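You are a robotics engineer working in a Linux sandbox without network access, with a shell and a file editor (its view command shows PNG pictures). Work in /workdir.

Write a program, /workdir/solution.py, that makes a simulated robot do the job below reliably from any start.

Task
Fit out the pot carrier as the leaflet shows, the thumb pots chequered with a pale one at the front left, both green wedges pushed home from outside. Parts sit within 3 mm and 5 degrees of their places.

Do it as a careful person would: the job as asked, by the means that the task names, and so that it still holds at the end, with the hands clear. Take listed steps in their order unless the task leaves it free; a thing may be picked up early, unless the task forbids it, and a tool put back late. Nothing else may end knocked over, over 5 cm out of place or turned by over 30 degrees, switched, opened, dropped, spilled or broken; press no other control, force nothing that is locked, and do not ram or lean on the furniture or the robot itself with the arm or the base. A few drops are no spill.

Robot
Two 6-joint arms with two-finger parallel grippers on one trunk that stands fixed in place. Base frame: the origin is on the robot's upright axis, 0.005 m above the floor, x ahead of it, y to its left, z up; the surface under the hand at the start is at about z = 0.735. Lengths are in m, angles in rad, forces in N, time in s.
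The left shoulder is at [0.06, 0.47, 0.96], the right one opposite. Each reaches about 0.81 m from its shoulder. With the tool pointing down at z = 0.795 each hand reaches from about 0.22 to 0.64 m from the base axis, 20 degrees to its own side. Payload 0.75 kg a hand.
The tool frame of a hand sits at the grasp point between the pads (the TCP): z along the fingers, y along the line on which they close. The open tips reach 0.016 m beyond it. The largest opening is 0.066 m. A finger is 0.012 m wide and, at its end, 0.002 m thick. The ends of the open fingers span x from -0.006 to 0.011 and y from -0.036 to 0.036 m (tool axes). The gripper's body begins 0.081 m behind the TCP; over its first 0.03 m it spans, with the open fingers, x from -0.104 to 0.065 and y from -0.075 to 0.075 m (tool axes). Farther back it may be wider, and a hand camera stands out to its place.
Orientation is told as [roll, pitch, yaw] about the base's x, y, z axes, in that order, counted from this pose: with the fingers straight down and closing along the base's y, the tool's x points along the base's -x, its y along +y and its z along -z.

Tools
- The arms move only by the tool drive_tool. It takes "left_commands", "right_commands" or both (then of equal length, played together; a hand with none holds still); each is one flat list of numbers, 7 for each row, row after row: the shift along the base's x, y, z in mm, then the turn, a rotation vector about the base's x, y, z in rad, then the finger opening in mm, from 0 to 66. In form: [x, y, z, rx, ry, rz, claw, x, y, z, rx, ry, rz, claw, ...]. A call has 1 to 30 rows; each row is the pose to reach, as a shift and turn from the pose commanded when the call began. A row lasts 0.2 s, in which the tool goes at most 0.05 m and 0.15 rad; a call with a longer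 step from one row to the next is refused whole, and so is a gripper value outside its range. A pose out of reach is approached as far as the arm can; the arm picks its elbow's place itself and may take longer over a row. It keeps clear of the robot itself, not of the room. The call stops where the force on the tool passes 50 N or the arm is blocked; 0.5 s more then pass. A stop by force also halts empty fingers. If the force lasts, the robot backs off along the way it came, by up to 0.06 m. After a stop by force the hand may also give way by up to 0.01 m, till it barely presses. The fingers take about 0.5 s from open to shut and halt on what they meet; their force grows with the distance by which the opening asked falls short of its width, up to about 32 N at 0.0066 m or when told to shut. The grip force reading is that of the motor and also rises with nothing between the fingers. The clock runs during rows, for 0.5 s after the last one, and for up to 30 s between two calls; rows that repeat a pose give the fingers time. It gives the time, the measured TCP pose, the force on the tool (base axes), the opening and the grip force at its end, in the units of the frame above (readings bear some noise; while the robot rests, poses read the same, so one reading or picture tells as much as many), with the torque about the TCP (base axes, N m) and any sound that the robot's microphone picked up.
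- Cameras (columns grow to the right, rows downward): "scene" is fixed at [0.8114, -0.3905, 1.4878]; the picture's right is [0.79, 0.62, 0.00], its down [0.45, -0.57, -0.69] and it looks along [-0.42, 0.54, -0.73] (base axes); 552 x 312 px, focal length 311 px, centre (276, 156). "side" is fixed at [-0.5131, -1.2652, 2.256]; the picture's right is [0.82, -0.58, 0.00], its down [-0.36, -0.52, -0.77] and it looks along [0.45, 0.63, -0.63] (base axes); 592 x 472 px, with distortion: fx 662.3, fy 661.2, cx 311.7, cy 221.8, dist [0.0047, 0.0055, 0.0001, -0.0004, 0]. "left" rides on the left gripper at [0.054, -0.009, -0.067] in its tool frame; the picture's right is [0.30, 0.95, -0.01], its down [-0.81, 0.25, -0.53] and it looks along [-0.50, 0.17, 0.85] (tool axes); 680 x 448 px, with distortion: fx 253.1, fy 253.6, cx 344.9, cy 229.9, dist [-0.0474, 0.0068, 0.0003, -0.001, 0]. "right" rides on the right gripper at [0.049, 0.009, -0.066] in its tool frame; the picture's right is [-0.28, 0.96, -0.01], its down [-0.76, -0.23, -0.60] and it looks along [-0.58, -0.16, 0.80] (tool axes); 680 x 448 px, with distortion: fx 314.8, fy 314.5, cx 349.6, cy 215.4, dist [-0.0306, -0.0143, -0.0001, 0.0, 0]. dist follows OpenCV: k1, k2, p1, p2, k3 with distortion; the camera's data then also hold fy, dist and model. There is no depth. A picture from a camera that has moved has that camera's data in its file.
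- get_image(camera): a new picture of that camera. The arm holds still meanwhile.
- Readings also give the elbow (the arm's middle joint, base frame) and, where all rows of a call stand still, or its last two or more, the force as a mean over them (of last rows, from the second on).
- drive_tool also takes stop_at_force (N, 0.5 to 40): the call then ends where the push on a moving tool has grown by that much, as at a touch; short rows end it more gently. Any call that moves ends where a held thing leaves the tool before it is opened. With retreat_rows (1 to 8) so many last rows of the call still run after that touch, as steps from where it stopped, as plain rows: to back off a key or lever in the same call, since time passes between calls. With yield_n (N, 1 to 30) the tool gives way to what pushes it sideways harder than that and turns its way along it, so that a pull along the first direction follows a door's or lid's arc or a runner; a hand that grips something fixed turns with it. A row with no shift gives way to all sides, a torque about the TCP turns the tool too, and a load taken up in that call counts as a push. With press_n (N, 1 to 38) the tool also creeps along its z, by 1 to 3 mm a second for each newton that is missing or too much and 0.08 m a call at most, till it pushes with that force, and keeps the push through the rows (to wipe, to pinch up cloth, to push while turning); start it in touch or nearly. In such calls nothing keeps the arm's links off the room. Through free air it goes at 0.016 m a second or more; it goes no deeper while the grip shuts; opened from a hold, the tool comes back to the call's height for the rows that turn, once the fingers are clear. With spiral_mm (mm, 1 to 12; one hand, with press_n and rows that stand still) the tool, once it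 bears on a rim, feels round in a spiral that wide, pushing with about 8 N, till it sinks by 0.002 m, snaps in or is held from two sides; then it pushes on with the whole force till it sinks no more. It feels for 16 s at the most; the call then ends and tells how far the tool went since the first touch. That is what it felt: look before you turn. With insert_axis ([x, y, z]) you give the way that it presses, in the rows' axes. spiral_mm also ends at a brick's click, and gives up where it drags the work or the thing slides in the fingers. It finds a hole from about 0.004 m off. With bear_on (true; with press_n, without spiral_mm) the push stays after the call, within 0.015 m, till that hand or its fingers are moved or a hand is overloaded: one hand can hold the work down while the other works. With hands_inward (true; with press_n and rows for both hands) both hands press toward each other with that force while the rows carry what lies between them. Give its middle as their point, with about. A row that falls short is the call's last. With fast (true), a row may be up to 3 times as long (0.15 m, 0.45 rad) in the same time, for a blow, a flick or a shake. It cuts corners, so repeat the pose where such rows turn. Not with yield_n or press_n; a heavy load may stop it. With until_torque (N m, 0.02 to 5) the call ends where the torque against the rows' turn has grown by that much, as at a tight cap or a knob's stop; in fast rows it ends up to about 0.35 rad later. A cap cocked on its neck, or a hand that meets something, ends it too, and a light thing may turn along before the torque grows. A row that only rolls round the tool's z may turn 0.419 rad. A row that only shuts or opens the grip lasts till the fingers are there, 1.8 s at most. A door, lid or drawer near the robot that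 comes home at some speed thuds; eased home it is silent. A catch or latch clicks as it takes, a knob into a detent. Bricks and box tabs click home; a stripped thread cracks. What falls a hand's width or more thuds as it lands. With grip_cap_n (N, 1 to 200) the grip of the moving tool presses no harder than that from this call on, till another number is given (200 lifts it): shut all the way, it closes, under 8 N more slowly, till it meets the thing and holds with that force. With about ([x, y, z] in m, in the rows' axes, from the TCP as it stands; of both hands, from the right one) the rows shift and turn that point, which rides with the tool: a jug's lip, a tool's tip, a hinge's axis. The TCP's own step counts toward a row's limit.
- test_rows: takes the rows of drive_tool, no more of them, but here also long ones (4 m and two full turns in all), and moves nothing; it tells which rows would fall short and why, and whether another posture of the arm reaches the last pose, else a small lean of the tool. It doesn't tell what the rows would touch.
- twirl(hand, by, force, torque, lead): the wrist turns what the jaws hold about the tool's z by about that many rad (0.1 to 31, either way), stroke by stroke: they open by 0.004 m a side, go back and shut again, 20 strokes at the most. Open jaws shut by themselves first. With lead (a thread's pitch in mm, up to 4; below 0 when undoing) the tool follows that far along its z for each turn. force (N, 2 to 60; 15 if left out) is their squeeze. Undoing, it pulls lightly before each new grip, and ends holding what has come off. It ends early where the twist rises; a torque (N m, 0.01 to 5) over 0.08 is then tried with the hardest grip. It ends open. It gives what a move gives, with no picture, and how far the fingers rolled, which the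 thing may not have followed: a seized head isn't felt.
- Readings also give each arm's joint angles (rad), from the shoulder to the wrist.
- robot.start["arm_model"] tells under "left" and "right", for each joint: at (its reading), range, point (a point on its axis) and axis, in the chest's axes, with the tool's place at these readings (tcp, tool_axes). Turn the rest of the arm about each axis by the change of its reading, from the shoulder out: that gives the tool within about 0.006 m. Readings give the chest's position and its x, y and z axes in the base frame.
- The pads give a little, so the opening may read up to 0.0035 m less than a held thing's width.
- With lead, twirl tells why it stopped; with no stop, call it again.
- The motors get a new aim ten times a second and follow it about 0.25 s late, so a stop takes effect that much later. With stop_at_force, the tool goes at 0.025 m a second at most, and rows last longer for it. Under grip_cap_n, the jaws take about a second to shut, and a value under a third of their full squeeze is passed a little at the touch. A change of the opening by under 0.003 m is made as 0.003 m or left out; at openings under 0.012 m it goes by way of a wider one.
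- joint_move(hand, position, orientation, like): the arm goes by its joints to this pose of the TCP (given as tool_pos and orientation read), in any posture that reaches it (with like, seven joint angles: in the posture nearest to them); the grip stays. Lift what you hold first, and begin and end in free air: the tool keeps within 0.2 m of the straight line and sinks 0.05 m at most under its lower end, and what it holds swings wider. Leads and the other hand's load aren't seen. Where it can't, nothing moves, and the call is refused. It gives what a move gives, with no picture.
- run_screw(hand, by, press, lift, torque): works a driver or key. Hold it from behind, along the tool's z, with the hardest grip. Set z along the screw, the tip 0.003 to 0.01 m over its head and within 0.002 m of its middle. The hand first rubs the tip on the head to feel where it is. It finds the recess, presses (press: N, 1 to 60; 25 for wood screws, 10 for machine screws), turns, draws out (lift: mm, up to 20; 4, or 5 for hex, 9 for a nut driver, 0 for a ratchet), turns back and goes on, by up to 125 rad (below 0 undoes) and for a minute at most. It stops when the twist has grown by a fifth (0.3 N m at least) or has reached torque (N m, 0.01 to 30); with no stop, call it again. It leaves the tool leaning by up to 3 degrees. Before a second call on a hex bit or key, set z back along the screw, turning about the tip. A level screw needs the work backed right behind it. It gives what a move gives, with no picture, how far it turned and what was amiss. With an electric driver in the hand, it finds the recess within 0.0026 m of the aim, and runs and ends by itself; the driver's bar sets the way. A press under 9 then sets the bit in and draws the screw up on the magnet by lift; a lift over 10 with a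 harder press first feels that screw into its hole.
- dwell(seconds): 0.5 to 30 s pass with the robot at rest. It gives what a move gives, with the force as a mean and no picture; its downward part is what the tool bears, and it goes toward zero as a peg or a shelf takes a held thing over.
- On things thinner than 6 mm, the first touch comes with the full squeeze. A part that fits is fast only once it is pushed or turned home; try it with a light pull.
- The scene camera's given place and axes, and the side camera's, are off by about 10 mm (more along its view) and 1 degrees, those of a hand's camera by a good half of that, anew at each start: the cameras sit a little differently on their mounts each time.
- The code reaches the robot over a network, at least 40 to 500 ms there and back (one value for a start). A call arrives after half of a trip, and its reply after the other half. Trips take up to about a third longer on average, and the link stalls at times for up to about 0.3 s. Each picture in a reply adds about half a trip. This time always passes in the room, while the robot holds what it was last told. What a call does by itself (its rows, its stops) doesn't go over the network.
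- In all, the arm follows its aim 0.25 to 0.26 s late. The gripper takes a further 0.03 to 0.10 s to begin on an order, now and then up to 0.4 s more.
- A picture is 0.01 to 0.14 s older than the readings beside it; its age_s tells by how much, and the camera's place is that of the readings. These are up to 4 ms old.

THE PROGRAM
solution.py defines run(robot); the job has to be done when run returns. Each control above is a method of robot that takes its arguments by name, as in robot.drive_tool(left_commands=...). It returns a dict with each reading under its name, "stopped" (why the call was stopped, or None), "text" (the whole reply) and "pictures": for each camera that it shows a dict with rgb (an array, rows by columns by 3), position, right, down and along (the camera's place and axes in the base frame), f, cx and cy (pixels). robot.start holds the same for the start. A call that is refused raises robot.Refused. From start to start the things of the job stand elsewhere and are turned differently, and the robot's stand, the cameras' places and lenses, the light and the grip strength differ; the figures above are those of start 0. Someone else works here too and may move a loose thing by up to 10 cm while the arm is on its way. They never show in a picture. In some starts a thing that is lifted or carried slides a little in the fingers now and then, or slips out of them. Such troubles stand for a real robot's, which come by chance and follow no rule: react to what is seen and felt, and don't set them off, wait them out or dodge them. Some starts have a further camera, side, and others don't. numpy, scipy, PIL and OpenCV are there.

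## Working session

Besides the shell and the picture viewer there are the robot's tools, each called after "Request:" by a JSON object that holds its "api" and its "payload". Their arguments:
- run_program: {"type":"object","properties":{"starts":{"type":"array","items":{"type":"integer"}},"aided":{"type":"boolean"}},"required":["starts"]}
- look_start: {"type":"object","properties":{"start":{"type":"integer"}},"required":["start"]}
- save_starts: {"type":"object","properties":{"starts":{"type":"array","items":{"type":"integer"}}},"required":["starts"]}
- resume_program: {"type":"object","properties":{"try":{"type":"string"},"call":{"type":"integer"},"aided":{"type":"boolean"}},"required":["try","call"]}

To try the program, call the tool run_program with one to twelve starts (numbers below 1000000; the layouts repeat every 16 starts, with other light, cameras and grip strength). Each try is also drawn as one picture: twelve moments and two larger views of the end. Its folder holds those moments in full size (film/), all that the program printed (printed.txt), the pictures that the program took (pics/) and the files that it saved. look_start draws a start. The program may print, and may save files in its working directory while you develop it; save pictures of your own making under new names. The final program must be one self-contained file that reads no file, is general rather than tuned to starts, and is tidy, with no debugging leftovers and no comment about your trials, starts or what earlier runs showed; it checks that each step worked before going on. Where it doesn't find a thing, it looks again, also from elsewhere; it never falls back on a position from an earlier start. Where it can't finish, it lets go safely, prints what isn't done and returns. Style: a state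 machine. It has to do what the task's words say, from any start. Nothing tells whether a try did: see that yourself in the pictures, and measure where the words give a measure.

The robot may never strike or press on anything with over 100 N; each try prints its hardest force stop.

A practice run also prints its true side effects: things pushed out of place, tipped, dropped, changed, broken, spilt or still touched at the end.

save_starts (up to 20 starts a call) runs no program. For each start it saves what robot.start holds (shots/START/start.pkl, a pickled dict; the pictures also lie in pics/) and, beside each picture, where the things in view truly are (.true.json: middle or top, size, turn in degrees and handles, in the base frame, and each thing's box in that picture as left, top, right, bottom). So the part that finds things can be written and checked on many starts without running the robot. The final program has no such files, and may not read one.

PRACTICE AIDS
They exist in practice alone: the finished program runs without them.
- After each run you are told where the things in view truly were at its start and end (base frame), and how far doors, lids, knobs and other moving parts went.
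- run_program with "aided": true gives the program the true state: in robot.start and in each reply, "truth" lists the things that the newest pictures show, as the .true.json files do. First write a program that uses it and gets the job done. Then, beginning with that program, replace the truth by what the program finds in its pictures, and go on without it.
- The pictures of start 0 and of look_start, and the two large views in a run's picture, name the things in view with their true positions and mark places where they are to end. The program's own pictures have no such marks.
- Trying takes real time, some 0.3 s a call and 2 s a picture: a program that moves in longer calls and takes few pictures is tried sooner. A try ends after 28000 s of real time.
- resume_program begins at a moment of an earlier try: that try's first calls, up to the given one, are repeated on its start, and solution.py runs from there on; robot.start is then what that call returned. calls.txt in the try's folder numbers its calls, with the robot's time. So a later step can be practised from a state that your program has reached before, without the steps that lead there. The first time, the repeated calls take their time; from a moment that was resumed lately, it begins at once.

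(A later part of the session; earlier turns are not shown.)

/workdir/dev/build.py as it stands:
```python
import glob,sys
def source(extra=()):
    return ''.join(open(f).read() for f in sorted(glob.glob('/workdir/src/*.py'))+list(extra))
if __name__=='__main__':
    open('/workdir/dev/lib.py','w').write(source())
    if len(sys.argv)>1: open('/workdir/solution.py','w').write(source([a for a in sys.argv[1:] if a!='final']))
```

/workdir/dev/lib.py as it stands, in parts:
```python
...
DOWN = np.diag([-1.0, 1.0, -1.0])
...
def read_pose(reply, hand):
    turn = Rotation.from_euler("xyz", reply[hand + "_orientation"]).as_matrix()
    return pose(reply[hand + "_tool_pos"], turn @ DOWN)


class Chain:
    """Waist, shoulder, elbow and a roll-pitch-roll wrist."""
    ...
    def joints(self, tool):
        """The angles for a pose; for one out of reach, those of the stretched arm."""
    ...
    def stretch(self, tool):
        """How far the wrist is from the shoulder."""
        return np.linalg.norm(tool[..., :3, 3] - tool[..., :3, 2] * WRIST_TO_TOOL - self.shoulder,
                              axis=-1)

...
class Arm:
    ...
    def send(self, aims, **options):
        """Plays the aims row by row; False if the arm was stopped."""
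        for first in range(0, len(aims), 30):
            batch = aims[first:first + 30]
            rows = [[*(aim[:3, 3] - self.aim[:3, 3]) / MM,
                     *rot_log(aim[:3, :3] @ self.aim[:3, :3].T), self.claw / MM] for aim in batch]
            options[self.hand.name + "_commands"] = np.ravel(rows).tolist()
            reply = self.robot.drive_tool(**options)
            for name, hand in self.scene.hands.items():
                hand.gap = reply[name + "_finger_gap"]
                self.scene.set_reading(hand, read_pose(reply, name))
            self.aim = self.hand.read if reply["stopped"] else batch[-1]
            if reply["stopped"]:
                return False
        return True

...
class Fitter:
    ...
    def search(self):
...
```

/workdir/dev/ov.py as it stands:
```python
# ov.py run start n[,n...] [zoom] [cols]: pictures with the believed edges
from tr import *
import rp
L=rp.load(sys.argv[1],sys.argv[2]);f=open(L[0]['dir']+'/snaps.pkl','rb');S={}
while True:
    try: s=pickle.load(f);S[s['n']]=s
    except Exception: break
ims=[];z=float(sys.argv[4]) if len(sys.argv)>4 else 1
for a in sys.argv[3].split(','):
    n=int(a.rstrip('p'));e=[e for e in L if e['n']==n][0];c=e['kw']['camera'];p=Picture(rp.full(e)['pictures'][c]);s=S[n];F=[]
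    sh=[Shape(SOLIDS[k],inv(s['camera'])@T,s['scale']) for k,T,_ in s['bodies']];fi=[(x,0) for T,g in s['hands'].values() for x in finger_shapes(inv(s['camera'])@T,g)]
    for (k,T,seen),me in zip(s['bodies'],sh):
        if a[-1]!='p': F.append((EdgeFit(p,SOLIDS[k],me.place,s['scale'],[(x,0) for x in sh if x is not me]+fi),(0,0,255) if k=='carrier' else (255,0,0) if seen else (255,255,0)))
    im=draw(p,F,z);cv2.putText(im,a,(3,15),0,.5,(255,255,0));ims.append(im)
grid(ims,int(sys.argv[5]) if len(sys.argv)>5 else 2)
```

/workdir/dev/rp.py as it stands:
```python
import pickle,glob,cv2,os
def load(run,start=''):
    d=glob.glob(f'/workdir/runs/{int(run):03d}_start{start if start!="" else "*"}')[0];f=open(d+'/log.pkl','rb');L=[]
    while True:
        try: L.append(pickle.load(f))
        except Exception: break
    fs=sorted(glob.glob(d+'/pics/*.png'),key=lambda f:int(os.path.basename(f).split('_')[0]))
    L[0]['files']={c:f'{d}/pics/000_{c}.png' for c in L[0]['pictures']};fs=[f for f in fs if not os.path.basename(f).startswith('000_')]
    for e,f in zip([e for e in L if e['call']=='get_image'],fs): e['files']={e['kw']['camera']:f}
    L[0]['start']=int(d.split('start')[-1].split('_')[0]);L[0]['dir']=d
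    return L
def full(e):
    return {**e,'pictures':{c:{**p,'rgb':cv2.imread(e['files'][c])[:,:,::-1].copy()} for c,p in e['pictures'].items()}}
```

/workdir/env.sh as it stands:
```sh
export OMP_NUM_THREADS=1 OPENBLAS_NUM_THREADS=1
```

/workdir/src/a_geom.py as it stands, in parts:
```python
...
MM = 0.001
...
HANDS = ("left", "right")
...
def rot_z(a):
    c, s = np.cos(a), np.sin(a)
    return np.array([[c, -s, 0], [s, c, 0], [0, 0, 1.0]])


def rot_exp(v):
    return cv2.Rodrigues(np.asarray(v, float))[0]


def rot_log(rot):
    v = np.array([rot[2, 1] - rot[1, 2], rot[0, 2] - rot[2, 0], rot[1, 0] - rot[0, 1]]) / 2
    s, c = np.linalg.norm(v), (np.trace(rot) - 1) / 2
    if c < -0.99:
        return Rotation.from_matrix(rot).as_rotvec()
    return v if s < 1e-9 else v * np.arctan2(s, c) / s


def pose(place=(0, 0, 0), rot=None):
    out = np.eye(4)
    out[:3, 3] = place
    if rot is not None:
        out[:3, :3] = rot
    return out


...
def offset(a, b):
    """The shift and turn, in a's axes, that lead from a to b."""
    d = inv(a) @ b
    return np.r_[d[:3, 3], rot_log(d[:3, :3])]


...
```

```bash
cd /workdir/dev && . ../env.sh; python3 ov.py 8 15 238,240,242,244,248,251 1; python3 - <<'E'
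import rp
from tr import *
L=rp.load(8,11);ch=Chain(L[0],'left');aim=read_pose(L[0],'left')
for e in L[1:]:
    if e['call']=='drive_tool' and 'left_commands' in e['kw']:
        w=np.array(e['kw']['left_commands'][-7:]);aim=pose(aim[:3,3]+w[:3]/1000,rot_exp(w[3:6])@aim[:3,:3]);r=read_pose(e,'left')
        if 288<e['n']<330: print(e['n'],'stretch %.3f'%ch.stretch(aim),(ch.joints(aim)*1000).round(),((ch.joints(aim)-ch.joints(r))*1000).round(),e['text'][:50].replace('\n',' '))
        if e['stopped']: aim=r
E
```

```text
289 stretch 0.376 [-587.    9. 2000.  523.  799. 2057.] [ -1.  -2.  26.  33. -41. -33.] time: 421.3 left_tool_pos: [0.4379, 0.3033, 0.9648
293 stretch 0.323 [-592.  243. 2213.  966.  415. 1534.] [ -6.   9.  15.  82. -28. -83.] time: 430.6 left_tool_pos: [0.4294, 0.3042, 0.8382
296 stretch 0.324 [-594.  288. 2210. 1064.  395. 1426.] [ -3.   9.  10.  88. -24. -84.] time: 432.6 left_tool_pos: [0.4307, 0.302, 0.8236]
299 stretch 0.318 [-572.  255. 2233. 1075.  353. 1403.] [   0.  -15.   20.  113.  -27. -119.] time: 434.2 left_tool_pos: [0.4302, 0.3034, 0.8231
302 stretch 0.324 [-594.  289. 2210. 1066.  402. 1420.] [ -9.   7.   1.  92. -10. -95.] time: 436.0 left_tool_pos: [0.4284, 0.3053, 0.8201
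305 stretch 0.325 [-596.  269. 2208. 1067.  406. 1421.] [ -4. -14.   4.  79. -14. -77.] time: 437.8 left_tool_pos: [0.4298, 0.3036, 0.8217
308 stretch 0.325 [-590.  264. 2207. 1065.  408. 1423.] [   1.  -17.    5.   99.  -17. -102.] time: 439.6 left_tool_pos: [0.4288, 0.3041, 0.8215
311 stretch 0.323 [-592.  315. 2215. 1124.  387. 1359.] [  -3.   11.   15.  105.  -22. -108.] time: 441.8 left_tool_pos: [0.431, 0.3034, 0.8152]
314 stretch 0.303 [-622.  300. 2290. 1570.  387.  877.] [  -8.   -2.   13.  120.    2. -125.] time: 447.4 left_tool_pos: [0.4278, 0.302, 0.8135]
317 stretch 0.292 [-661.  328. 2332. 1856.  478.  541.] [ -7.   2.   9.  84.  17. -82.] time: 453.0 left_tool_pos: [0.4263, 0.2985, 0.8115
320 stretch 0.287 [-724.  370. 2353. 1964.  620.  381.] [ -7.  16.  15.  63.  32. -65.] time: 455.2 left_tool_pos: [0.4267, 0.2895, 0.8163
323 stretch 0.292 [-747.  392. 2333. 1936.  691.  439.] [ -4.  15.  -2.  50.  24. -52.] time: 457.3 left_tool_pos: [0.4276, 0.2917, 0.8174
326 stretch 0.287 [-729.  368. 2353. 1990.  680.  376.] [ -4.  -5.  12.  57.  25. -65.] time: 459.0 left_tool_pos: [0.4304, 0.2935, 0.8179
329 stretch 0.286 [-735.  390. 2356. 1995.  688.  365.] [ -5.  16.   8.  50.  26. -58.] time: 460.8 left_tool_pos: [0.429, 0.2934, 0.8178]
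```

View /workdir/v/a.png

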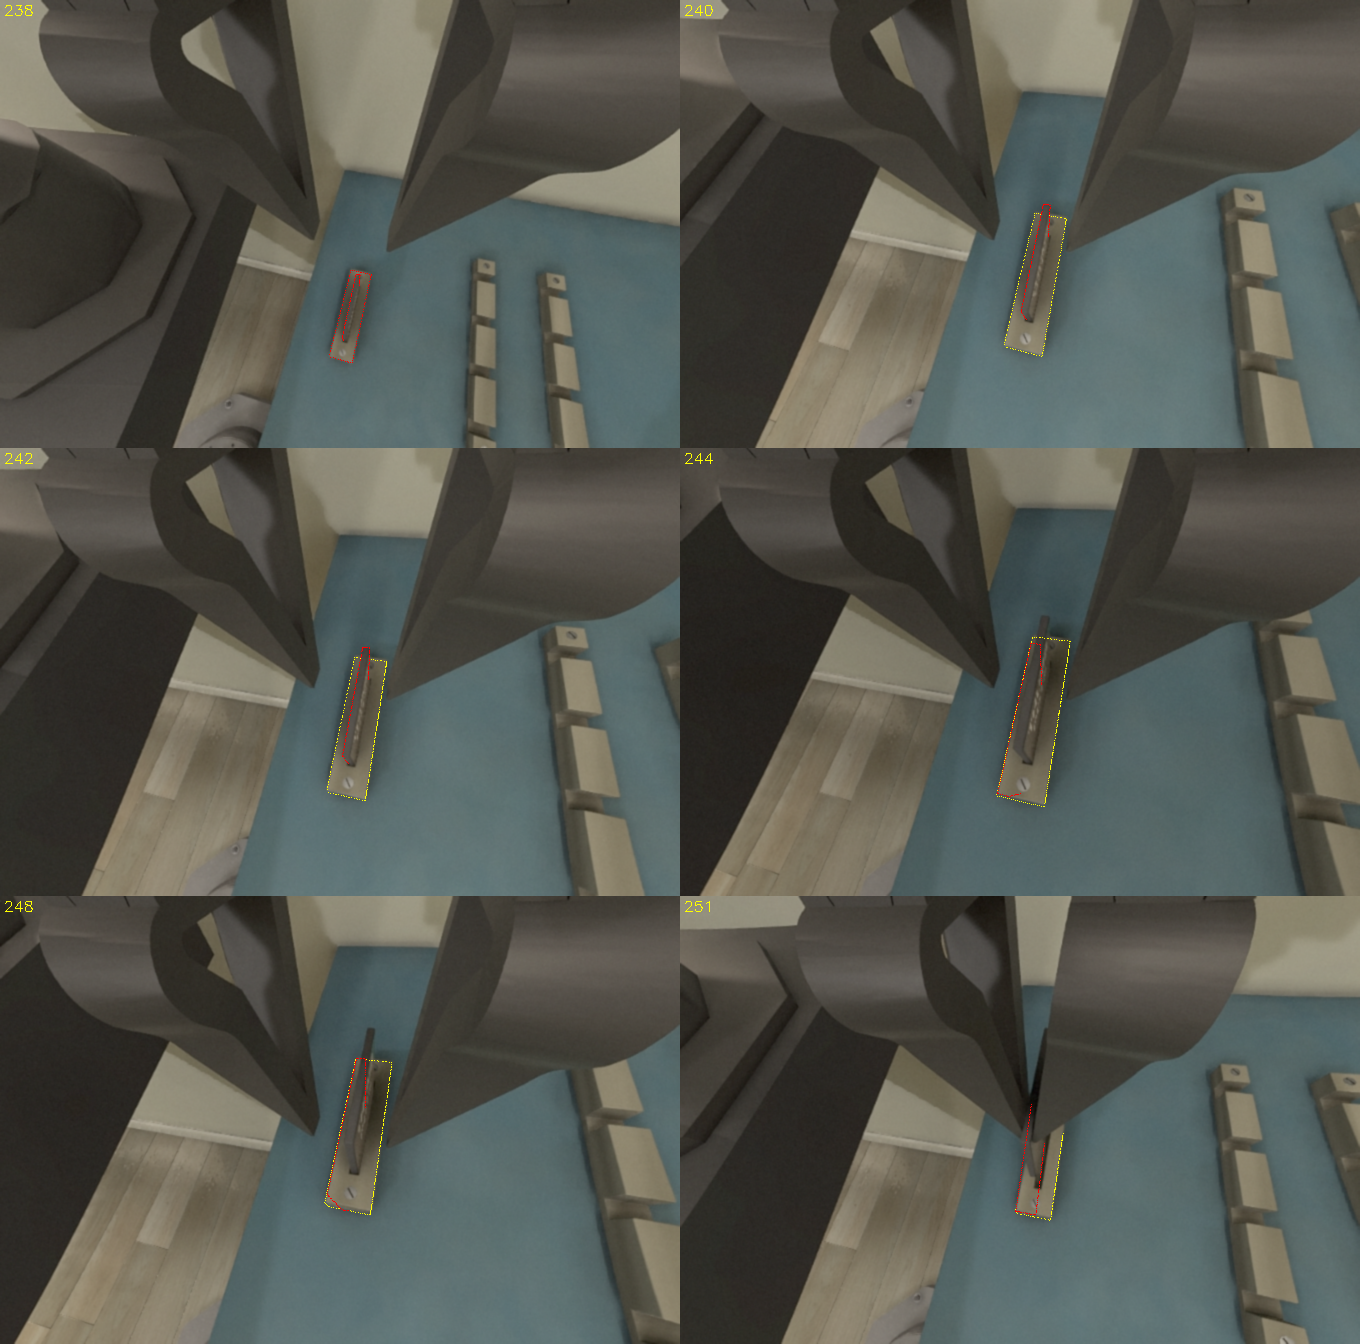

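```bash
cd /workdir/dev && . ../env.sh; cat plot.py | head -20; cat > t_ik.py <<'E'
import rp
from tr import *
D=[]
for run,s in [(8,2),(8,11),(8,15)]+[(7,k) for k in (5,6,7,8,10,11,13,14,15)]:
  L=rp.load(run,s)
  for h in HANDS:
    ch=Chain(L[0],h);aim=read_pose(L[0],h)
    for e in L[1:]:
      if e['call']=='drive_tool' and h+'_commands' in e['kw']:
        w=np.array(e['kw'][h+'_commands'][-7:]);aim=pose(aim[:3,3]+w[:3]/1000,rot_exp(w[3:6])@aim[:3,:3]);r=read_pose(e,h)
        if e['stopped']: aim=r
        else: D.append(np.r_[ch.joints(aim),(ch.joints(aim)-ch.joints(r))*1000,s,e['n'],np.array(e[h+'_joint angles'])[2]])
D=np.array(D);print(len(D),abs(D[:,-1]).max())
E=np.hypot(D[:,9]*np.sin(D[:,4]),D[:,10])
for a,b in zip([0,.5,.7,.9,1.2,1.6],[.5,.7,.9,1.2,1.6,3]):
    print('q5',a,b,end=': ')
    for c,d in zip([0,.3,.6,.9,1.3],[.3,.6,.9,1.3,3]):
        m=(D[:,4]>a)&(D[:,4]<b)&(abs(D[:,3])>c)&(abs(D[:,3])<d);print('%4d:%4.0f/%3.0f'%(m.sum(),*(np.percentile(E[m],(50,90)) if m.any() else (0,0))),end=' ')
    print()
for r in D[E>22][::12]: print(r.round(2))
E
python3 t_ik.py
```

```text
import numpy as np,cv2
def panel(series,title='',w=420,h=300,line=False):
    im=np.full((h,w,3),255,np.uint8);X=np.concatenate([s[0] for s in series]);Y=np.concatenate([s[1] for s in series])
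    x0,x1,y0,y1=X.min(),X.max()+1e-9,Y.min(),Y.max()+1e-9
    f=lambda x,y:(int(40+(x-x0)/(x1-x0)*(w-50)),int(h-20-(y-y0)/(y1-y0)*(h-40)))
    cv2.line(im,f(x0,0),f(x1,0),(190,)*3);cv2.line(im,f(0,y0),f(0,y1),(190,)*3)
    for s,c in zip(series,[(220,0,0),(0,150,0),(0,0,220),(200,140,0),(150,0,150),(0,150,150)]):
        P=[f(x,y) for x,y in zip(*s)]
        for p in P: cv2.circle(im,p,2,c,-1)
        if line: cv2.polylines(im,[np.array(P)],False,c,1,cv2.LINE_AA)
    for t,p in ((title,(w//3,12)),('%.3g'%y1,(0,25)),('%.3g'%y0,(0,h-20)),('%.3g'%x0,(35,h-4)),('%.3g'%x1,(w-45,h-4))): cv2.putText(im,t,p,0,.42,(0,0,0),1,cv2.LINE_AA)
    return im
1776 0.0
q5 0 0.5:   10:  13/1102    8: 113/350   17:  36/ 47   35:  43/520   25: 149/637 
q5 0.5 0.7:   53:  23/153   21: 822/910   21:  47/ 51    2:  57/ 60   30:  44/528 
q5 0.7 0.9:  379:  15/ 33   27:  23/643    6:  41/554    0:   0/  0   57:  40/ 57 
q5 0.9 1.2:  583:  15/ 31   36:  32/353   13:  21/ 45    3:  19/ 40    0:   0/  0 
q5 1.2 1.6:  370:  17/293   29:  19/319    6:  41/489    0:   0/  0    0:   0/  0 
q5 1.6 3:   28:  31/111   17:  19/458    0:   0/  0    0:   0/  0    0:   0/  0 
[ -0.07   0.22   1.55   0.22   0.97   1.26  -5.72  -6.4   14.19  22.37 -19.89 -17.82   2.     8.     0.  ]
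[ -0.82   0.39   2.01   0.76   0.41   2.25  -3.46   0.15   5.38  70.56 -25.31 -69.29   2.   199.     0.  ]
[  -0.91    0.38    2.49    2.49    0.59    0.26  -55.52   56.89  157.34  833.11  308.62 -830.55    2.    235.      0.  ]
[   -0.8      0.16     1.4     -0.       1.53    -1.15     4.13  -145.01  -164.62   709.42   259.4  -1758.09     2.     262.       0.  ]
[   -0.49     1.01     1.      -0.37     0.75    -1.41   116.92  1133.34 -1987.21  1547.42   -88.03 -3476.52     2.     292.       0.  ]
[   -0.41     1.01     1.      -0.37     0.63    -1.41   199.24  1180.99 -2020.4   1508.9   -181.65 -3476.27     2.     307.       0.  ]
[  -0.5     0.07    2.8    -1.83    0.73    1.84 1370.91  817.76 -277.87  -51.28  690.59  455.27    2.    324.      0.  ]
[   -1.86    -1.09     2.8      0.06     0.57    -0.48   612.22  -968.05  -162.93 -2575.38   -43.09 -3558.92     2.     338.       0.  ]
[  1.4    0.97   0.78  -0.88   1.05   1.29   0.26  37.38 -60.65   4.18  29.39 -20.01   2.    38.     0.  ]
[ -0.34   0.24   1.15   0.13   1.75  -1.79   8.91 -27.03  10.57 -19.51 -11.25  -0.31  11.    10.     0.  ]
[ -0.59   0.29   2.21   1.06   0.39   1.43  -2.51   8.89  10.18  88.28 -23.72 -84.43  11.   296.     0.  ]
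[ -0.74   0.4    2.33   1.93   0.7    0.44  -8.16  18.54  -1.48  53.69  29.44 -60.55  11.   332.     0.  ]
[ -0.75   0.54   2.28   2.03   0.72   0.31  -2.49  34.38  -3.5   48.97  11.16 -74.04  11.   368.     0.  ]
[ -0.76   0.53   2.27   2.03   0.75   0.3   -1.3   13.33   5.17  48.21  16.25 -66.74  11.   404.     0.  ]
[ -0.63   0.3    2.13   0.97   0.43   1.5   -0.9  -17.94   2.37  73.76 -16.32 -75.98  11.   433.     0.  ]
[ -0.76   0.44   2.3    2.01   0.69   0.33  -3.59  19.24  -3.34  56.87  29.15 -56.56  11.   469.     0.  ]
[ -0.77   0.47   2.26   2.04   0.75   0.37   3.93   2.76   3.37  57.84  22.99 -60.98  11.   505.     0.  ]
[ -0.78   0.59   2.22   2.16   0.83   0.25  -3.13  19.92  -6.11  38.64  28.09 -50.3   11.   541.     0.  ]
[  -0.53    0.47    2.11    1.71    0.09    0.8    -5.92   10.66   20.56  452.64   -0.66 -478.44   11.    573.      0.  ]
[   -0.49     0.56     2.14    -2.78     0.15    -1.01    21.27    74.09    92.79 -4289.44   114.93 -2008.03    11.     617.       0.  ]
[  -0.52    0.36    1.72    0.23    0.8     2.46   20.63  -50.85  114.39  -73.84 -119.58   50.86   11.    646.      0.  ]
[    0.1      0.96     0.93    -0.64     1.49     1.8     93.7    686.05  -819.36  -177.1    609.78 -1257.7     11.     670.       0.  ]
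[  -0.04    0.71    0.84   -0.44    1.31   -0.99  -32.99 -480.55  538.8  -146.11 -239.76 -521.02   11.    690.      0.  ]
[  1.03  -0.07   1.93  -0.08   1.17   0.48   6.96  22.14  16.78 -18.87 -22.48  16.01  11.    15.     0.  ]
[  0.86   0.71   1.06   0.36   0.75  -1.24   6.55 -13.95  48.3   -4.95 -63.31  -4.12  11.   437.     0.  ]
[   0.42   -0.01    1.53    0.11    1.47   -0.45  -64.59 -987.62 1282.72 -373.16 -204.99 1374.52   11.    726.      0.  ]
[ -0.67   0.77   1.3    0.     1.07   0.96  -9.67 -26.43  12.23  23.51 -29.35 -19.84  15.    61.     0.  ]
[ -0.58   0.72   1.09  -0.17   1.36   1.52  -2.45  -8.39  11.77   5.69 -31.3    2.91  15.   117.     0.  ]
[ -0.77   0.45   1.96   0.9    0.48   1.69  -2.15   4.6    6.94  70.6  -26.76 -68.11  15.   148.     0.  ]
[ -0.7    0.58   1.11  -0.     1.21   0.34  -6.59 -28.56   3.85  21.31 -11.31  -8.31  15.   188.     0.  ]
[ -0.97   0.71   1.57   0.76   0.68   1.66  -1.3  -16.14  16.22  41.16 -34.61 -37.94  15.   223.     0.  ]
[ -0.83   0.67   1.31   0.06   1.3    0.84  -7.89   2.45   8.48  20.34 -21.95 -17.54  15.   267.     0.  ]
[ -0.78   0.53   1.74   0.05   0.72   0.78  -7.92 -18.47   2.42  31.12 -22.05 -38.24  15.   293.     0.  ]
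[ -0.2    0.6    0.9    0.09   1.61  -1.22   9.93 -35.01  53.42 -19.44 -48.24   8.1   15.   349.     0.  ]
[ -0.33  -0.31   1.94   0.01   1.59  -0.35 -76.33 -33.67  76.03 -38.94  45.78 -63.34  15.   402.     0.  ]
[   0.25   -0.43    2.07   -0.12    1.57    0.38 -404.5  -372.24   92.96 -246.97  651.63 1147.18   15.    303.      0.  ]
[   0.85    0.44    1.18   -0.14    0.99   -0.78    5.42 -674.34  898.59 -349.62 -784.66 2096.58   15.    361.      0.  ]
[ -0.59   0.54   1.05   0.05   1.2    0.13  -6.   -24.76  -4.15  24.09  -6.31 -17.3    5.    29.     0.  ]
[ -0.62   0.15   1.65   0.05   1.1    0.31  -7.39 -21.39   0.92  20.54 -12.34 -13.91   5.    60.     0.  ]
[ -0.56   0.25   1.54   0.04   0.92   0.92 -11.66   3.57  -4.87  28.17 -24.83 -27.63   6.    26.     0.  ]
[ -0.56   0.22   1.59   0.06   0.86   0.9  -10.34 -25.04   9.94  27.2  -22.17 -31.02   6.    38.     0.  ]
[  0.29   0.23   1.5   -0.13   1.37   1.34   7.99  -5.48   6.98  20.14 -19.12 -14.65   7.    10.     0.  ]
[ -0.62   0.01   2.02   0.1    0.69   0.62 -13.21   5.28   9.65  35.97 -15.06 -36.42   7.    41.     0.  ]
[ -0.67   0.03   1.87   0.09   0.75  -1.58   6.28 -15.65  -5.04 -28.36 -13.46  22.63   8.    51.     0.  ]
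[ -0.48   0.35   1.33   0.02   1.18   0.9   -9.27 -34.08  20.22  22.85 -24.74 -14.26   8.    90.     0.  ]
[ -0.47   0.4    1.35   0.01   1.14   0.89  -8.53   2.81   7.48  22.97 -19.84 -17.21   8.   105.     0.  ]
[ -0.6    0.71   0.8    0.02   1.43  -0.48  -3.39  14.94 -33.7    6.1   26.38  -6.12  10.    34.     0.  ]
[ -0.38   0.21   1.51  -0.02   1.07   0.74  -8.66 -34.65  12.52  26.98 -21.25 -20.28  10.    77.     0.  ]
[ -0.6    0.09   1.78   0.06   0.94   0.45  -7.02   5.03  11.7   26.11 -16.96 -26.35  10.    89.     0.  ]
[ -0.6    0.09   1.79   0.06   0.92   0.44 -11.61   0.72  13.3   30.6  -12.63 -34.12  10.   103.     0.  ]
[  0.43   0.32   1.55   0.19   0.87  -1.73   4.55  -5.3   30.99  -2.48 -74.46  -2.42  11.    17.     0.  ]
[ -0.51   0.06   1.8    0.02   1.13   0.6  -10.88  -1.29  18.41  18.58 -26.69 -17.04  13.    36.     0.  ]
[ -0.38   0.13   1.79  -0.06   0.74   1.11  -9.29   0.41  11.95  23.25 -30.48 -23.1   13.    92.     0.  ]
[ -0.37   0.16   1.85  -0.07   0.65   1.13  -5.87   1.12  18.27  26.28 -36.82 -25.76  13.   104.     0.  ]
[ -0.64   0.31   1.48   0.05   1.09   0.49  -3.59 -28.37   0.89  19.92 -17.62 -19.14  13.   126.     0.  ]
[ -0.68   0.18   1.65   0.13   0.81   0.74 -11.35 -28.85   1.53  29.53  -6.68 -28.76  14.   112.     0.  ]
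[  0.79   0.02   1.8    0.06   1.21  -0.53  12.37   7.23   7.27 -20.76 -34.95  13.11  14.    15.     0.  ]
[ -0.54   0.36   1.41   0.03   1.11   0.76  -9.54   0.9   13.46  22.34 -25.67 -17.19  15.    47.     0.  ]
[ -0.53   0.34   1.41   0.03   1.11   0.77  -6.81  -6.72  15.75  22.45 -24.04 -15.9   15.    59.     0.  ]
[ -0.55   0.19   1.64   0.05   0.9    0.79  -7.28 -17.36   7.99  25.9  -30.04 -24.46  15.   113.     0.  ]
[ -0.56   0.24   1.7    0.05   0.81   0.78  -8.65   3.85  15.41  33.54 -32.06 -36.29  15.   125.     0.  ]
```

```bash
cd /workdir/dev && . ../env.sh; cat > t_ik2.py <<'E'
import rp,re
from tr import *
for run,s in [(8,2),(8,11),(8,15)]:
  L=rp.load(run,s);k=0
  for h in HANDS:
    ch=Chain(L[0],h);aim=read_pose(L[0],h)
    for e in L[1:]:
      if e['call']=='drive_tool' and h+'_commands' in e['kw']:
        W=np.reshape(e['kw'][h+'_commands'],(-1,7));A=[pose(aim[:3,3]+w[:3]/1000,rot_exp(w[3:6])@aim[:3,:3]) for w in W];aim=A[-1];r=read_pose(e,h)
        extra=[l for l in e['text'].split('\n') if not re.match('(time|left_|right_|chest)',l)]
        if extra and k<6: k+=1;print(s,e['n'],h,len(W),extra,'err %.3f'%np.linalg.norm(offset(aim,r)));print('   ',ch.joints(A[0]).round(2),ch.joints(aim).round(2),'%.3f'%max(ch.stretch(a) for a in A))
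        if e['stopped'] or 'measured one' in e['text']: aim=r
print(ch.low,ch.high,[k for k in e if not re.match('left|right',k)])
E
python3 t_ik2.py | cut -c1-420
```

```text
2 2 left 16 ["left joints allow a turn about the tool's z of: [4.014, -1.92]"] err 0.010
    [-0.41 -0.21  1.77 -0.    1.6  -0.41] [-1.08 -0.17  1.99  0.12  1.26 -0.99] 0.429
2 4 left 18 ["left joints allow a turn about the tool's z of: [2.094, -3.84]"] err 0.020
    [-1.08 -0.19  1.98  0.12  1.26 -0.99] [-0.5   0.49  1.1  -0.12  1.48  0.91] 0.546
2 6 left 20 ["left joints allow a turn about the tool's z of: [4.189, -1.745]"] err 0.014
    [-0.5   0.49  1.09 -0.12  1.49  0.91] [-0.63  0.51  1.02  0.14  1.55 -1.27] 0.555
2 8 left 24 ["left joints allow a turn about the tool's z of: [1.745, -4.189]"] err 0.021
    [-0.63  0.48  1.03  0.15  1.55 -1.27] [-0.07  0.22  1.55  0.22  0.97  1.26] 0.554
2 10 left 28 ["left joints allow a turn about the tool's z of: [4.712, -1.222]"] err 0.025
    [-0.07  0.2   1.54  0.21  0.97  1.27] [-0.25  0.22  1.47  0.15  1.45 -1.73] 0.487
2 12 left 5 ["left joints allow a turn about the tool's z of: [4.887, -1.047]"] err 0.025
    [-0.24  0.23  1.47  0.16  1.45 -1.74] [-0.17  0.36  1.4  -0.04  1.83 -1.94] 0.500
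11 2 left 7 ["left joints allow a turn about the tool's z of: [2.967, -2.967]"] err 0.010
    [-0.45 -0.12  1.75 -0.    1.53 -0.45] [-0.26  0.18  1.69 -0.46  1.6   0.01] 0.444
11 4 left 12 ["left joints allow a turn about the tool's z of: [3.84, -2.094]"] err 0.014
    [-0.26  0.16  1.69 -0.46  1.6   0.  ] [-0.86  0.41  1.22  0.11  1.42 -0.86] 0.528
11 6 left 8 ["left joints allow a turn about the tool's z of: [4.538, -1.396]"] err 0.014
    [-0.86  0.41  1.22  0.11  1.42 -0.86] [-0.96  0.42  1.09  0.39  1.63 -1.59] 0.546
11 8 left 8 ["left joints allow a turn about the tool's z of: [4.712, -1.222]"] err 0.016
    [-0.95  0.42  1.09  0.39  1.63 -1.58] [-0.77  0.6   1.09  0.61  1.59 -1.8 ] 0.572
11 10 left 14 ["left joints allow a turn about the tool's z of: [4.712, -1.222]"] err 0.035
    [-0.77  0.58  1.08  0.61  1.59 -1.79] [-0.34  0.24  1.15  0.13  1.75 -1.79] 0.592
11 12 left 9 ["left joints allow a turn about the tool's z of: [4.887, -1.047]"] err 0.018
    [-0.34  0.26  1.14  0.13  1.76 -1.79] [-0.17  0.35  1.44 -0.05  1.81 -1.93] 0.546
15 2 left 9 ["left joints allow a turn about the tool's z of: [4.363, -1.571]"] err 0.015
    [-0.89  0.14  1.38  0.    1.63 -0.88] [-1.1  -0.02  1.85  0.14  1.29 -1.37] 0.504
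15 4 left 18 ["left joints allow a turn about the tool's z of: [2.443, -3.491]"] err 0.023
    [-1.1  -0.03  1.85  0.14  1.3  -1.36] [-0.59  0.41  1.24 -0.07  1.37  0.47] 0.526
15 6 left 16 ["left joints allow a turn about the tool's z of: [4.189, -1.745]"] err 0.009
    [-0.59  0.43  1.23 -0.08  1.37  0.47] [-0.6   0.54  1.03  0.15  1.52 -1.25] 0.555
15 8 left 13 ["left joints allow a turn about the tool's z of: [2.967, -2.967]"] err 0.035
    [-0.6   0.53  1.03  0.15  1.52 -1.25] [-0.02  0.43  1.16 -0.01  1.39  0.03] 0.556
15 10 left 17 ["left joints allow a turn about the tool's z of: [4.712, -1.222]"] err 0.016
    [-0.02  0.43  1.16 -0.01  1.39  0.02] [-0.21  0.24  1.5   0.15  1.41 -1.69] 0.537
15 12 left 28 ["left joints allow a turn about the tool's z of: [1.396, -4.538]"] err 0.030
    [-0.21  0.24  1.5   0.16  1.41 -1.69] [-0.26  0.33  1.5   0.29  1.77  1.52] 0.482
[-3.05433 -1.81514  0.03491 -3.05433 -1.8326  -3.05433] [3.05433 1.22173 3.10669 3.05433 2.19911 3.05433] ['stopped', 'text', 'time', 'chest position', 'chest axes', 'stops so far', 'pictures', 'call', 'kw', 'n']
```

```bash
cd /workdir/dev && . ../env.sh; sed -i "s/(time|left_|right_|chest)/(time|left_|right_|chest|stops so|stopped in|\\\\w+ joints allow)/; s/k<6/k<4/" t_ik2.py; python3 t_ik2.py | cut -c1-380
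```

```text
2 214 left 21 ["left hand out of reach, approached as far as the arm can: row 2 (row 2: the arm can't take that pose from this posture; short by 0.008 m and 0.087 rad)"] err 0.115
    [-0.75  0.36  2.17  1.42  0.07  1.56] [-0.75  0.36  2.25  2.64  0.2   0.35] 0.334
2 217 left 4 ["left hand out of reach, approached as far as the arm can: row 1 (row 1: the arm can't take that pose from this posture; short by 0.011 m and 0.087 rad)"] err 0.126
    [-0.74  0.33  2.17  1.18  0.05  1.8 ] [-0.75  0.35  2.27  2.68  0.2   0.32] 0.334
2 220 left 5 ["left hand out of reach, approached as far as the arm can: row 5 (row 5: the arm can't take that pose from this posture; short by 0.005 m and 0.035 rad)"] err 0.187
    [-0.75  0.33  2.24  2.03  0.13  0.96] [-0.77  0.35  2.32  2.76  0.32  0.24] 0.322
2 223 left 6 ["left hand out of reach, approached as far as the arm can: row 5 (row 5: the arm can't take that pose from this posture; short by 0.003 m and 0.017 rad)"] err 0.269
    [-0.77  0.33  2.29  2.31  0.2   0.67] [-0.78  0.35  2.39  2.81  0.43  0.16] 0.313
11 575 left 4 ["left hand out of reach, approached as far as the arm can: row 4 (row 4: the arm can't take that pose from this posture; short by 0.003 m and 0.035 rad)"] err 0.061
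    [-0.53  0.47  2.11  1.33  0.08  1.21] [-0.51  0.49  2.16  2.87  0.09 -0.38] 0.349
11 578 left 5 ["left hand out of reach, approached as far as the arm can: row 1 (row 1: the arm can't take that pose from this posture; short by 0.015 m and 0.105 rad)"] err 0.085
    [-0.5   0.47  2.15  1.41  0.08  1.14] [-0.5   0.36  2.14  0.49  0.17  2.06] 0.341
11 580 left 7 ["left hand out of reach, approached as far as the arm can: row 1 (row 1: the arm can't take that pose from this posture; short by 0.033 m and 0.017 rad)"] err 0.212
    [-0.5   0.47  2.15  1.39  0.08  1.16] [-0.51  0.1   1.96  0.22  0.64  2.4 ] 0.387
11 585 left 5 ["left hand out of reach, approached as far as the arm can: row 1 (row 1: the arm can't take that pose from this posture; short by 0.035 m and 0.07 rad)"] err 0.129
    [-0.51  0.17  2.01  0.29  0.44  2.31] [-0.53  0.25  2.02  0.43  0.28  2.13] 0.374
15 391 left 5 ["left hand out of reach, approached as far as the arm can: row 5 (row 5: the arm would meet the robot's body; short by 0.011 m and 0.035 rad)"] err 0.037
    [-1.24  0.59  1.27 -0.12  1.18  0.43] [-1.31  0.81  1.06 -0.06  1.33  0.35] 0.551
15 393 left 4 ["left hand out of reach, approached as far as the arm can: row 3 (row 3: the arm would meet the robot's body; short by 0.006 m and 0.017 rad)"] err 0.057
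    [-1.3   0.8   1.06 -0.06  1.32  0.35] [-1.32  0.84  1.01 -0.04  1.36  0.33] 0.556
15 395 left 4 ["left hand out of reach, approached as far as the arm can: row 4 (row 4: the arm would meet the robot's body; short by 0.008 m and 0.017 rad)"] err 0.073
    [-1.31  0.82  1.05 -0.05  1.33  0.34] [-1.33  0.86  1.01 -0.04  1.37  0.32] 0.557
15 397 left 4 ["left hand out of reach, approached as far as the arm can: row 3 (row 3: the arm would meet the robot's body; short by 0.004 m and 0.017 rad)"] err 0.092
    [-1.31  0.83  1.07 -0.05  1.32  0.33] [-1.34  0.88  1.01 -0.03  1.37  0.31] 0.557
[-3.05433 -1.81514  0.03491 -3.05433 -1.8326  -3.05433] [3.05433 1.22173 3.10669 3.05433 2.19911 3.05433] ['stopped', 'text', 'time', 'chest position', 'chest axes', 'stops so far', 'pictures', 'call', 'kw', 'n']/workdir/dev/t_ik2.py:10: SyntaxWarning: invalid escape sequence '\w'
  extra=[l for l in e['text'].split('\n') if not re.match('(time|left_|right_|chest|stops so|stopped in|\w+ joints allow)',l)]
```

```bash
cd /workdir && . env.sh; cat > dev/x_body.py <<'E'

def run(robot):
    T=read_pose(robot.start,'left')
    def ok(x,y,z,R):
        rows=[[*(np.array([.33,y,1.05])-T[:3,3])/MM,*rot_log(R@T[:3,:3].T),20],[*(np.array([x,y,z])-T[:3,3])/MM,*rot_log(R@T[:3,:3].T),20]]
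        return robot.test_rows(left_commands=np.ravel(rows).tolist())['text']
    print(ok(.3,.2,.8,DOWN)[:200]);print(ok(.1,.1,.75,DOWN)[:300])
    for y in (.1,.47):
      for nm,R in (('cam to robot',DOWN),('side',rot_z(-np.pi/2)@DOWN),('motor to robot',rot_z(-2.9)@DOWN)):
        o=[]
        for z in (.75,.77,.79,.81,.84,.88):
            a,b=.04,.36
            for k in range(6):
                m=(a+b)/2
                if 'body' in ok(m,y,z,R): a=m
                else: b=m
            o.append(round(b,3))
        print(y,nm,o)
E
python3 dev/build.py dev/x_body.py; cd dev; cat > t_ik3.py <<'E'
import rp,re
from tr import *
for run,s in [(8,2),(8,11),(8,15)]:
    L=rp.load(run,s);h='left';aim=alt=read_pose(L[0],h);k=0
    for e in L[1:]:
      if e['call']=='drive_tool' and h+'_commands' in e['kw']:
        w=np.array(e['kw'][h+'_commands'][-7:]);aim,alt=[pose(a[:3,3]+w[:3]/1000,rot_exp(w[3:6])@a[:3,:3]) for a in (aim,alt)];r=read_pose(e,h)
        m=re.search('as far as the arm can: ([^(]*)',e['text'])
        if (m or k) and k<9: k+=1;print(s,e['n'],len(e['kw'][h+'_commands'])//7,m and m.group(1),'keep %.0f reset %.0f'%tuple(np.linalg.norm((a-r)[:3,3])*1e3 for a in (aim,alt)))
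        if m: alt=r
        if e['stopped']: aim=alt=r
    print('end keep %.0f reset %.0f'%tuple(np.linalg.norm((a-r)[:3,3])*1e3 for a in (aim,alt)))
E
python3 t_ik3.py
```

```text
2 214 21 row 2  keep 7 reset 7
2 217 4 row 1  keep 9 reset 5
2 220 5 row 5  keep 7 reset 2
2 223 6 row 5  keep 13 reset 7
2 226 7 None keep 14 reset 3
2 229 7 None keep 15 reset 3
2 232 14 None keep 20 reset 10
2 235 25 None keep 11 reset 4
2 238 25 None keep 10 reset 5
end keep 130 reset 0
11 575 4 row 4  keep 25 reset 25
11 577 4 None keep 20 reset 7
11 578 5 row 1  keep 31 reset 46
11 580 7 row 1  keep 155 reset 132
11 585 5 row 1  keep 102 reset 66
11 588 6 row 1  keep 89 reset 14
11 591 2 None keep 50 reset 41
11 592 4 None keep 1 reset 1
11 593 6 None keep 15 reset 15
end keep 4 reset 4
15 391 5 row 5  keep 10 reset 10
15 393 4 row 3  keep 19 reset 10
15 395 4 row 4  keep 26 reset 7
15 397 4 row 3  keep 35 reset 11
15 399 5 row 3  keep 51 reset 18
15 401 6 None keep 41 reset 11
15 402 25 None keep 42 reset 16
end keep 42 reset 16
```

Request:
{"api": "run_program", "payload": {"starts": [0], "aided": true}}

```text
start 0: the program ran to its end; ended at 29 s after 218 calls; force stops 0; side effects: none; picture: runs/009_start0/film.png
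truly, at the start (base frame, m): pot carrier middle [0.472, 0.152, 0.812], turned -90.0 degrees; long divider middle [0.451, 0.384, 0.754], turned 1.0 degrees; black sign middle [0.284, 0.447, 0.766], turned -89.0 degrees; short divider middle [0.332, 0.482, 0.75], turned 118.0 degrees; short divider middle [0.634, 0.538, 0.75], turned -79.0 degrees; short divider middle [0.595, 0.262, 0.75], turned -81.0 degrees; pale thumb pot middle [0.291, -0.017, 0.769], turned -68.0 degrees; dark thumb pot middle [0.57, -0.071, 0.769], turned -164.0 degrees; dark thumb pot middle [0.403, -0.127, 0.769], turned -84.0 degrees; pale thumb pot middle [0.407, -0.048, 0.769], turned -67.0 degrees; pale thumb pot middle [0.475, -0.122, 0.769], turned -89.0 degrees; dark thumb pot middle [0.474, -0.028, 0.769], turned -89.0 degrees; dark thumb pot middle [0.61, -0.156, 0.769], turned -42.0 degrees; pale thumb pot middle [0.318, -0.135, 0.769], turned 77.0 degrees; carrier handle middle [0.359, 0.172, 0.741], turned -86.0 degrees; locking wedge middle [0.291, 0.239, 0.739], turned -98.0 degrees
truly, at the end (base frame, m): pot carrier middle [0.472, 0.152, 0.812], turned -90.0 degrees; long divider middle [0.451, 0.384, 0.754], turned 1.0 degrees; black sign middle [0.284, 0.447, 0.766], turned -89.0 degrees; short divider middle [0.332, 0.482, 0.75], turned 118.0 degrees; short divider middle [0.634, 0.538, 0.75], turned -79.0 degrees; short divider middle [0.595, 0.262, 0.75], turned -81.0 degrees; pale thumb pot middle [0.291, -0.017, 0.769], turned -68.0 degrees; dark thumb pot middle [0.57, -0.071, 0.769], turned -164.0 degrees; dark thumb pot middle [0.403, -0.127, 0.769], turned -84.0 degrees; pale thumb pot middle [0.407, -0.048, 0.769], turned -67.0 degrees; pale thumb pot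 middle [0.475, -0.122, 0.769], turned -89.0 degrees; dark thumb pot middle [0.474, -0.028, 0.769], turned -89.0 degrees; dark thumb pot middle [0.61, -0.156, 0.769], turned -42.0 degrees; pale thumb pot middle [0.318, -0.135, 0.769], turned 77.0 degrees; carrier handle middle [0.359, 0.172, 0.741], turned -86.0 degrees; locking wedge middle [0.291, 0.239, 0.739], turned -98.0 degrees
every row is in reach
left hand would fall short: row 2 (row 2: the arm would meet the robot's body; short by 0.125 m and 0.0 rad; no clear posture reaches the last pose from here)
0.1 cam to robot [0.24, 0.21, 0.2, 0.195, 0.19, 0.045]
0.1 side [0.045, 0.045, 0.045, 0.075, 0.105, 0.045]
0.1 motor to robot [0.22, 0.22, 0.215, 0.205, 0.19, 0.045]
0.47 cam to robot [0.24, 0.235, 0.23, 0.22, 0.195, 0.18]
0.47 side [0.255, 0.245, 0.245, 0.235, 0.225, 0.205]
0.47 motor to robot [0.28, 0.27, 0.26, 0.24, 0.22, 0.195]
```

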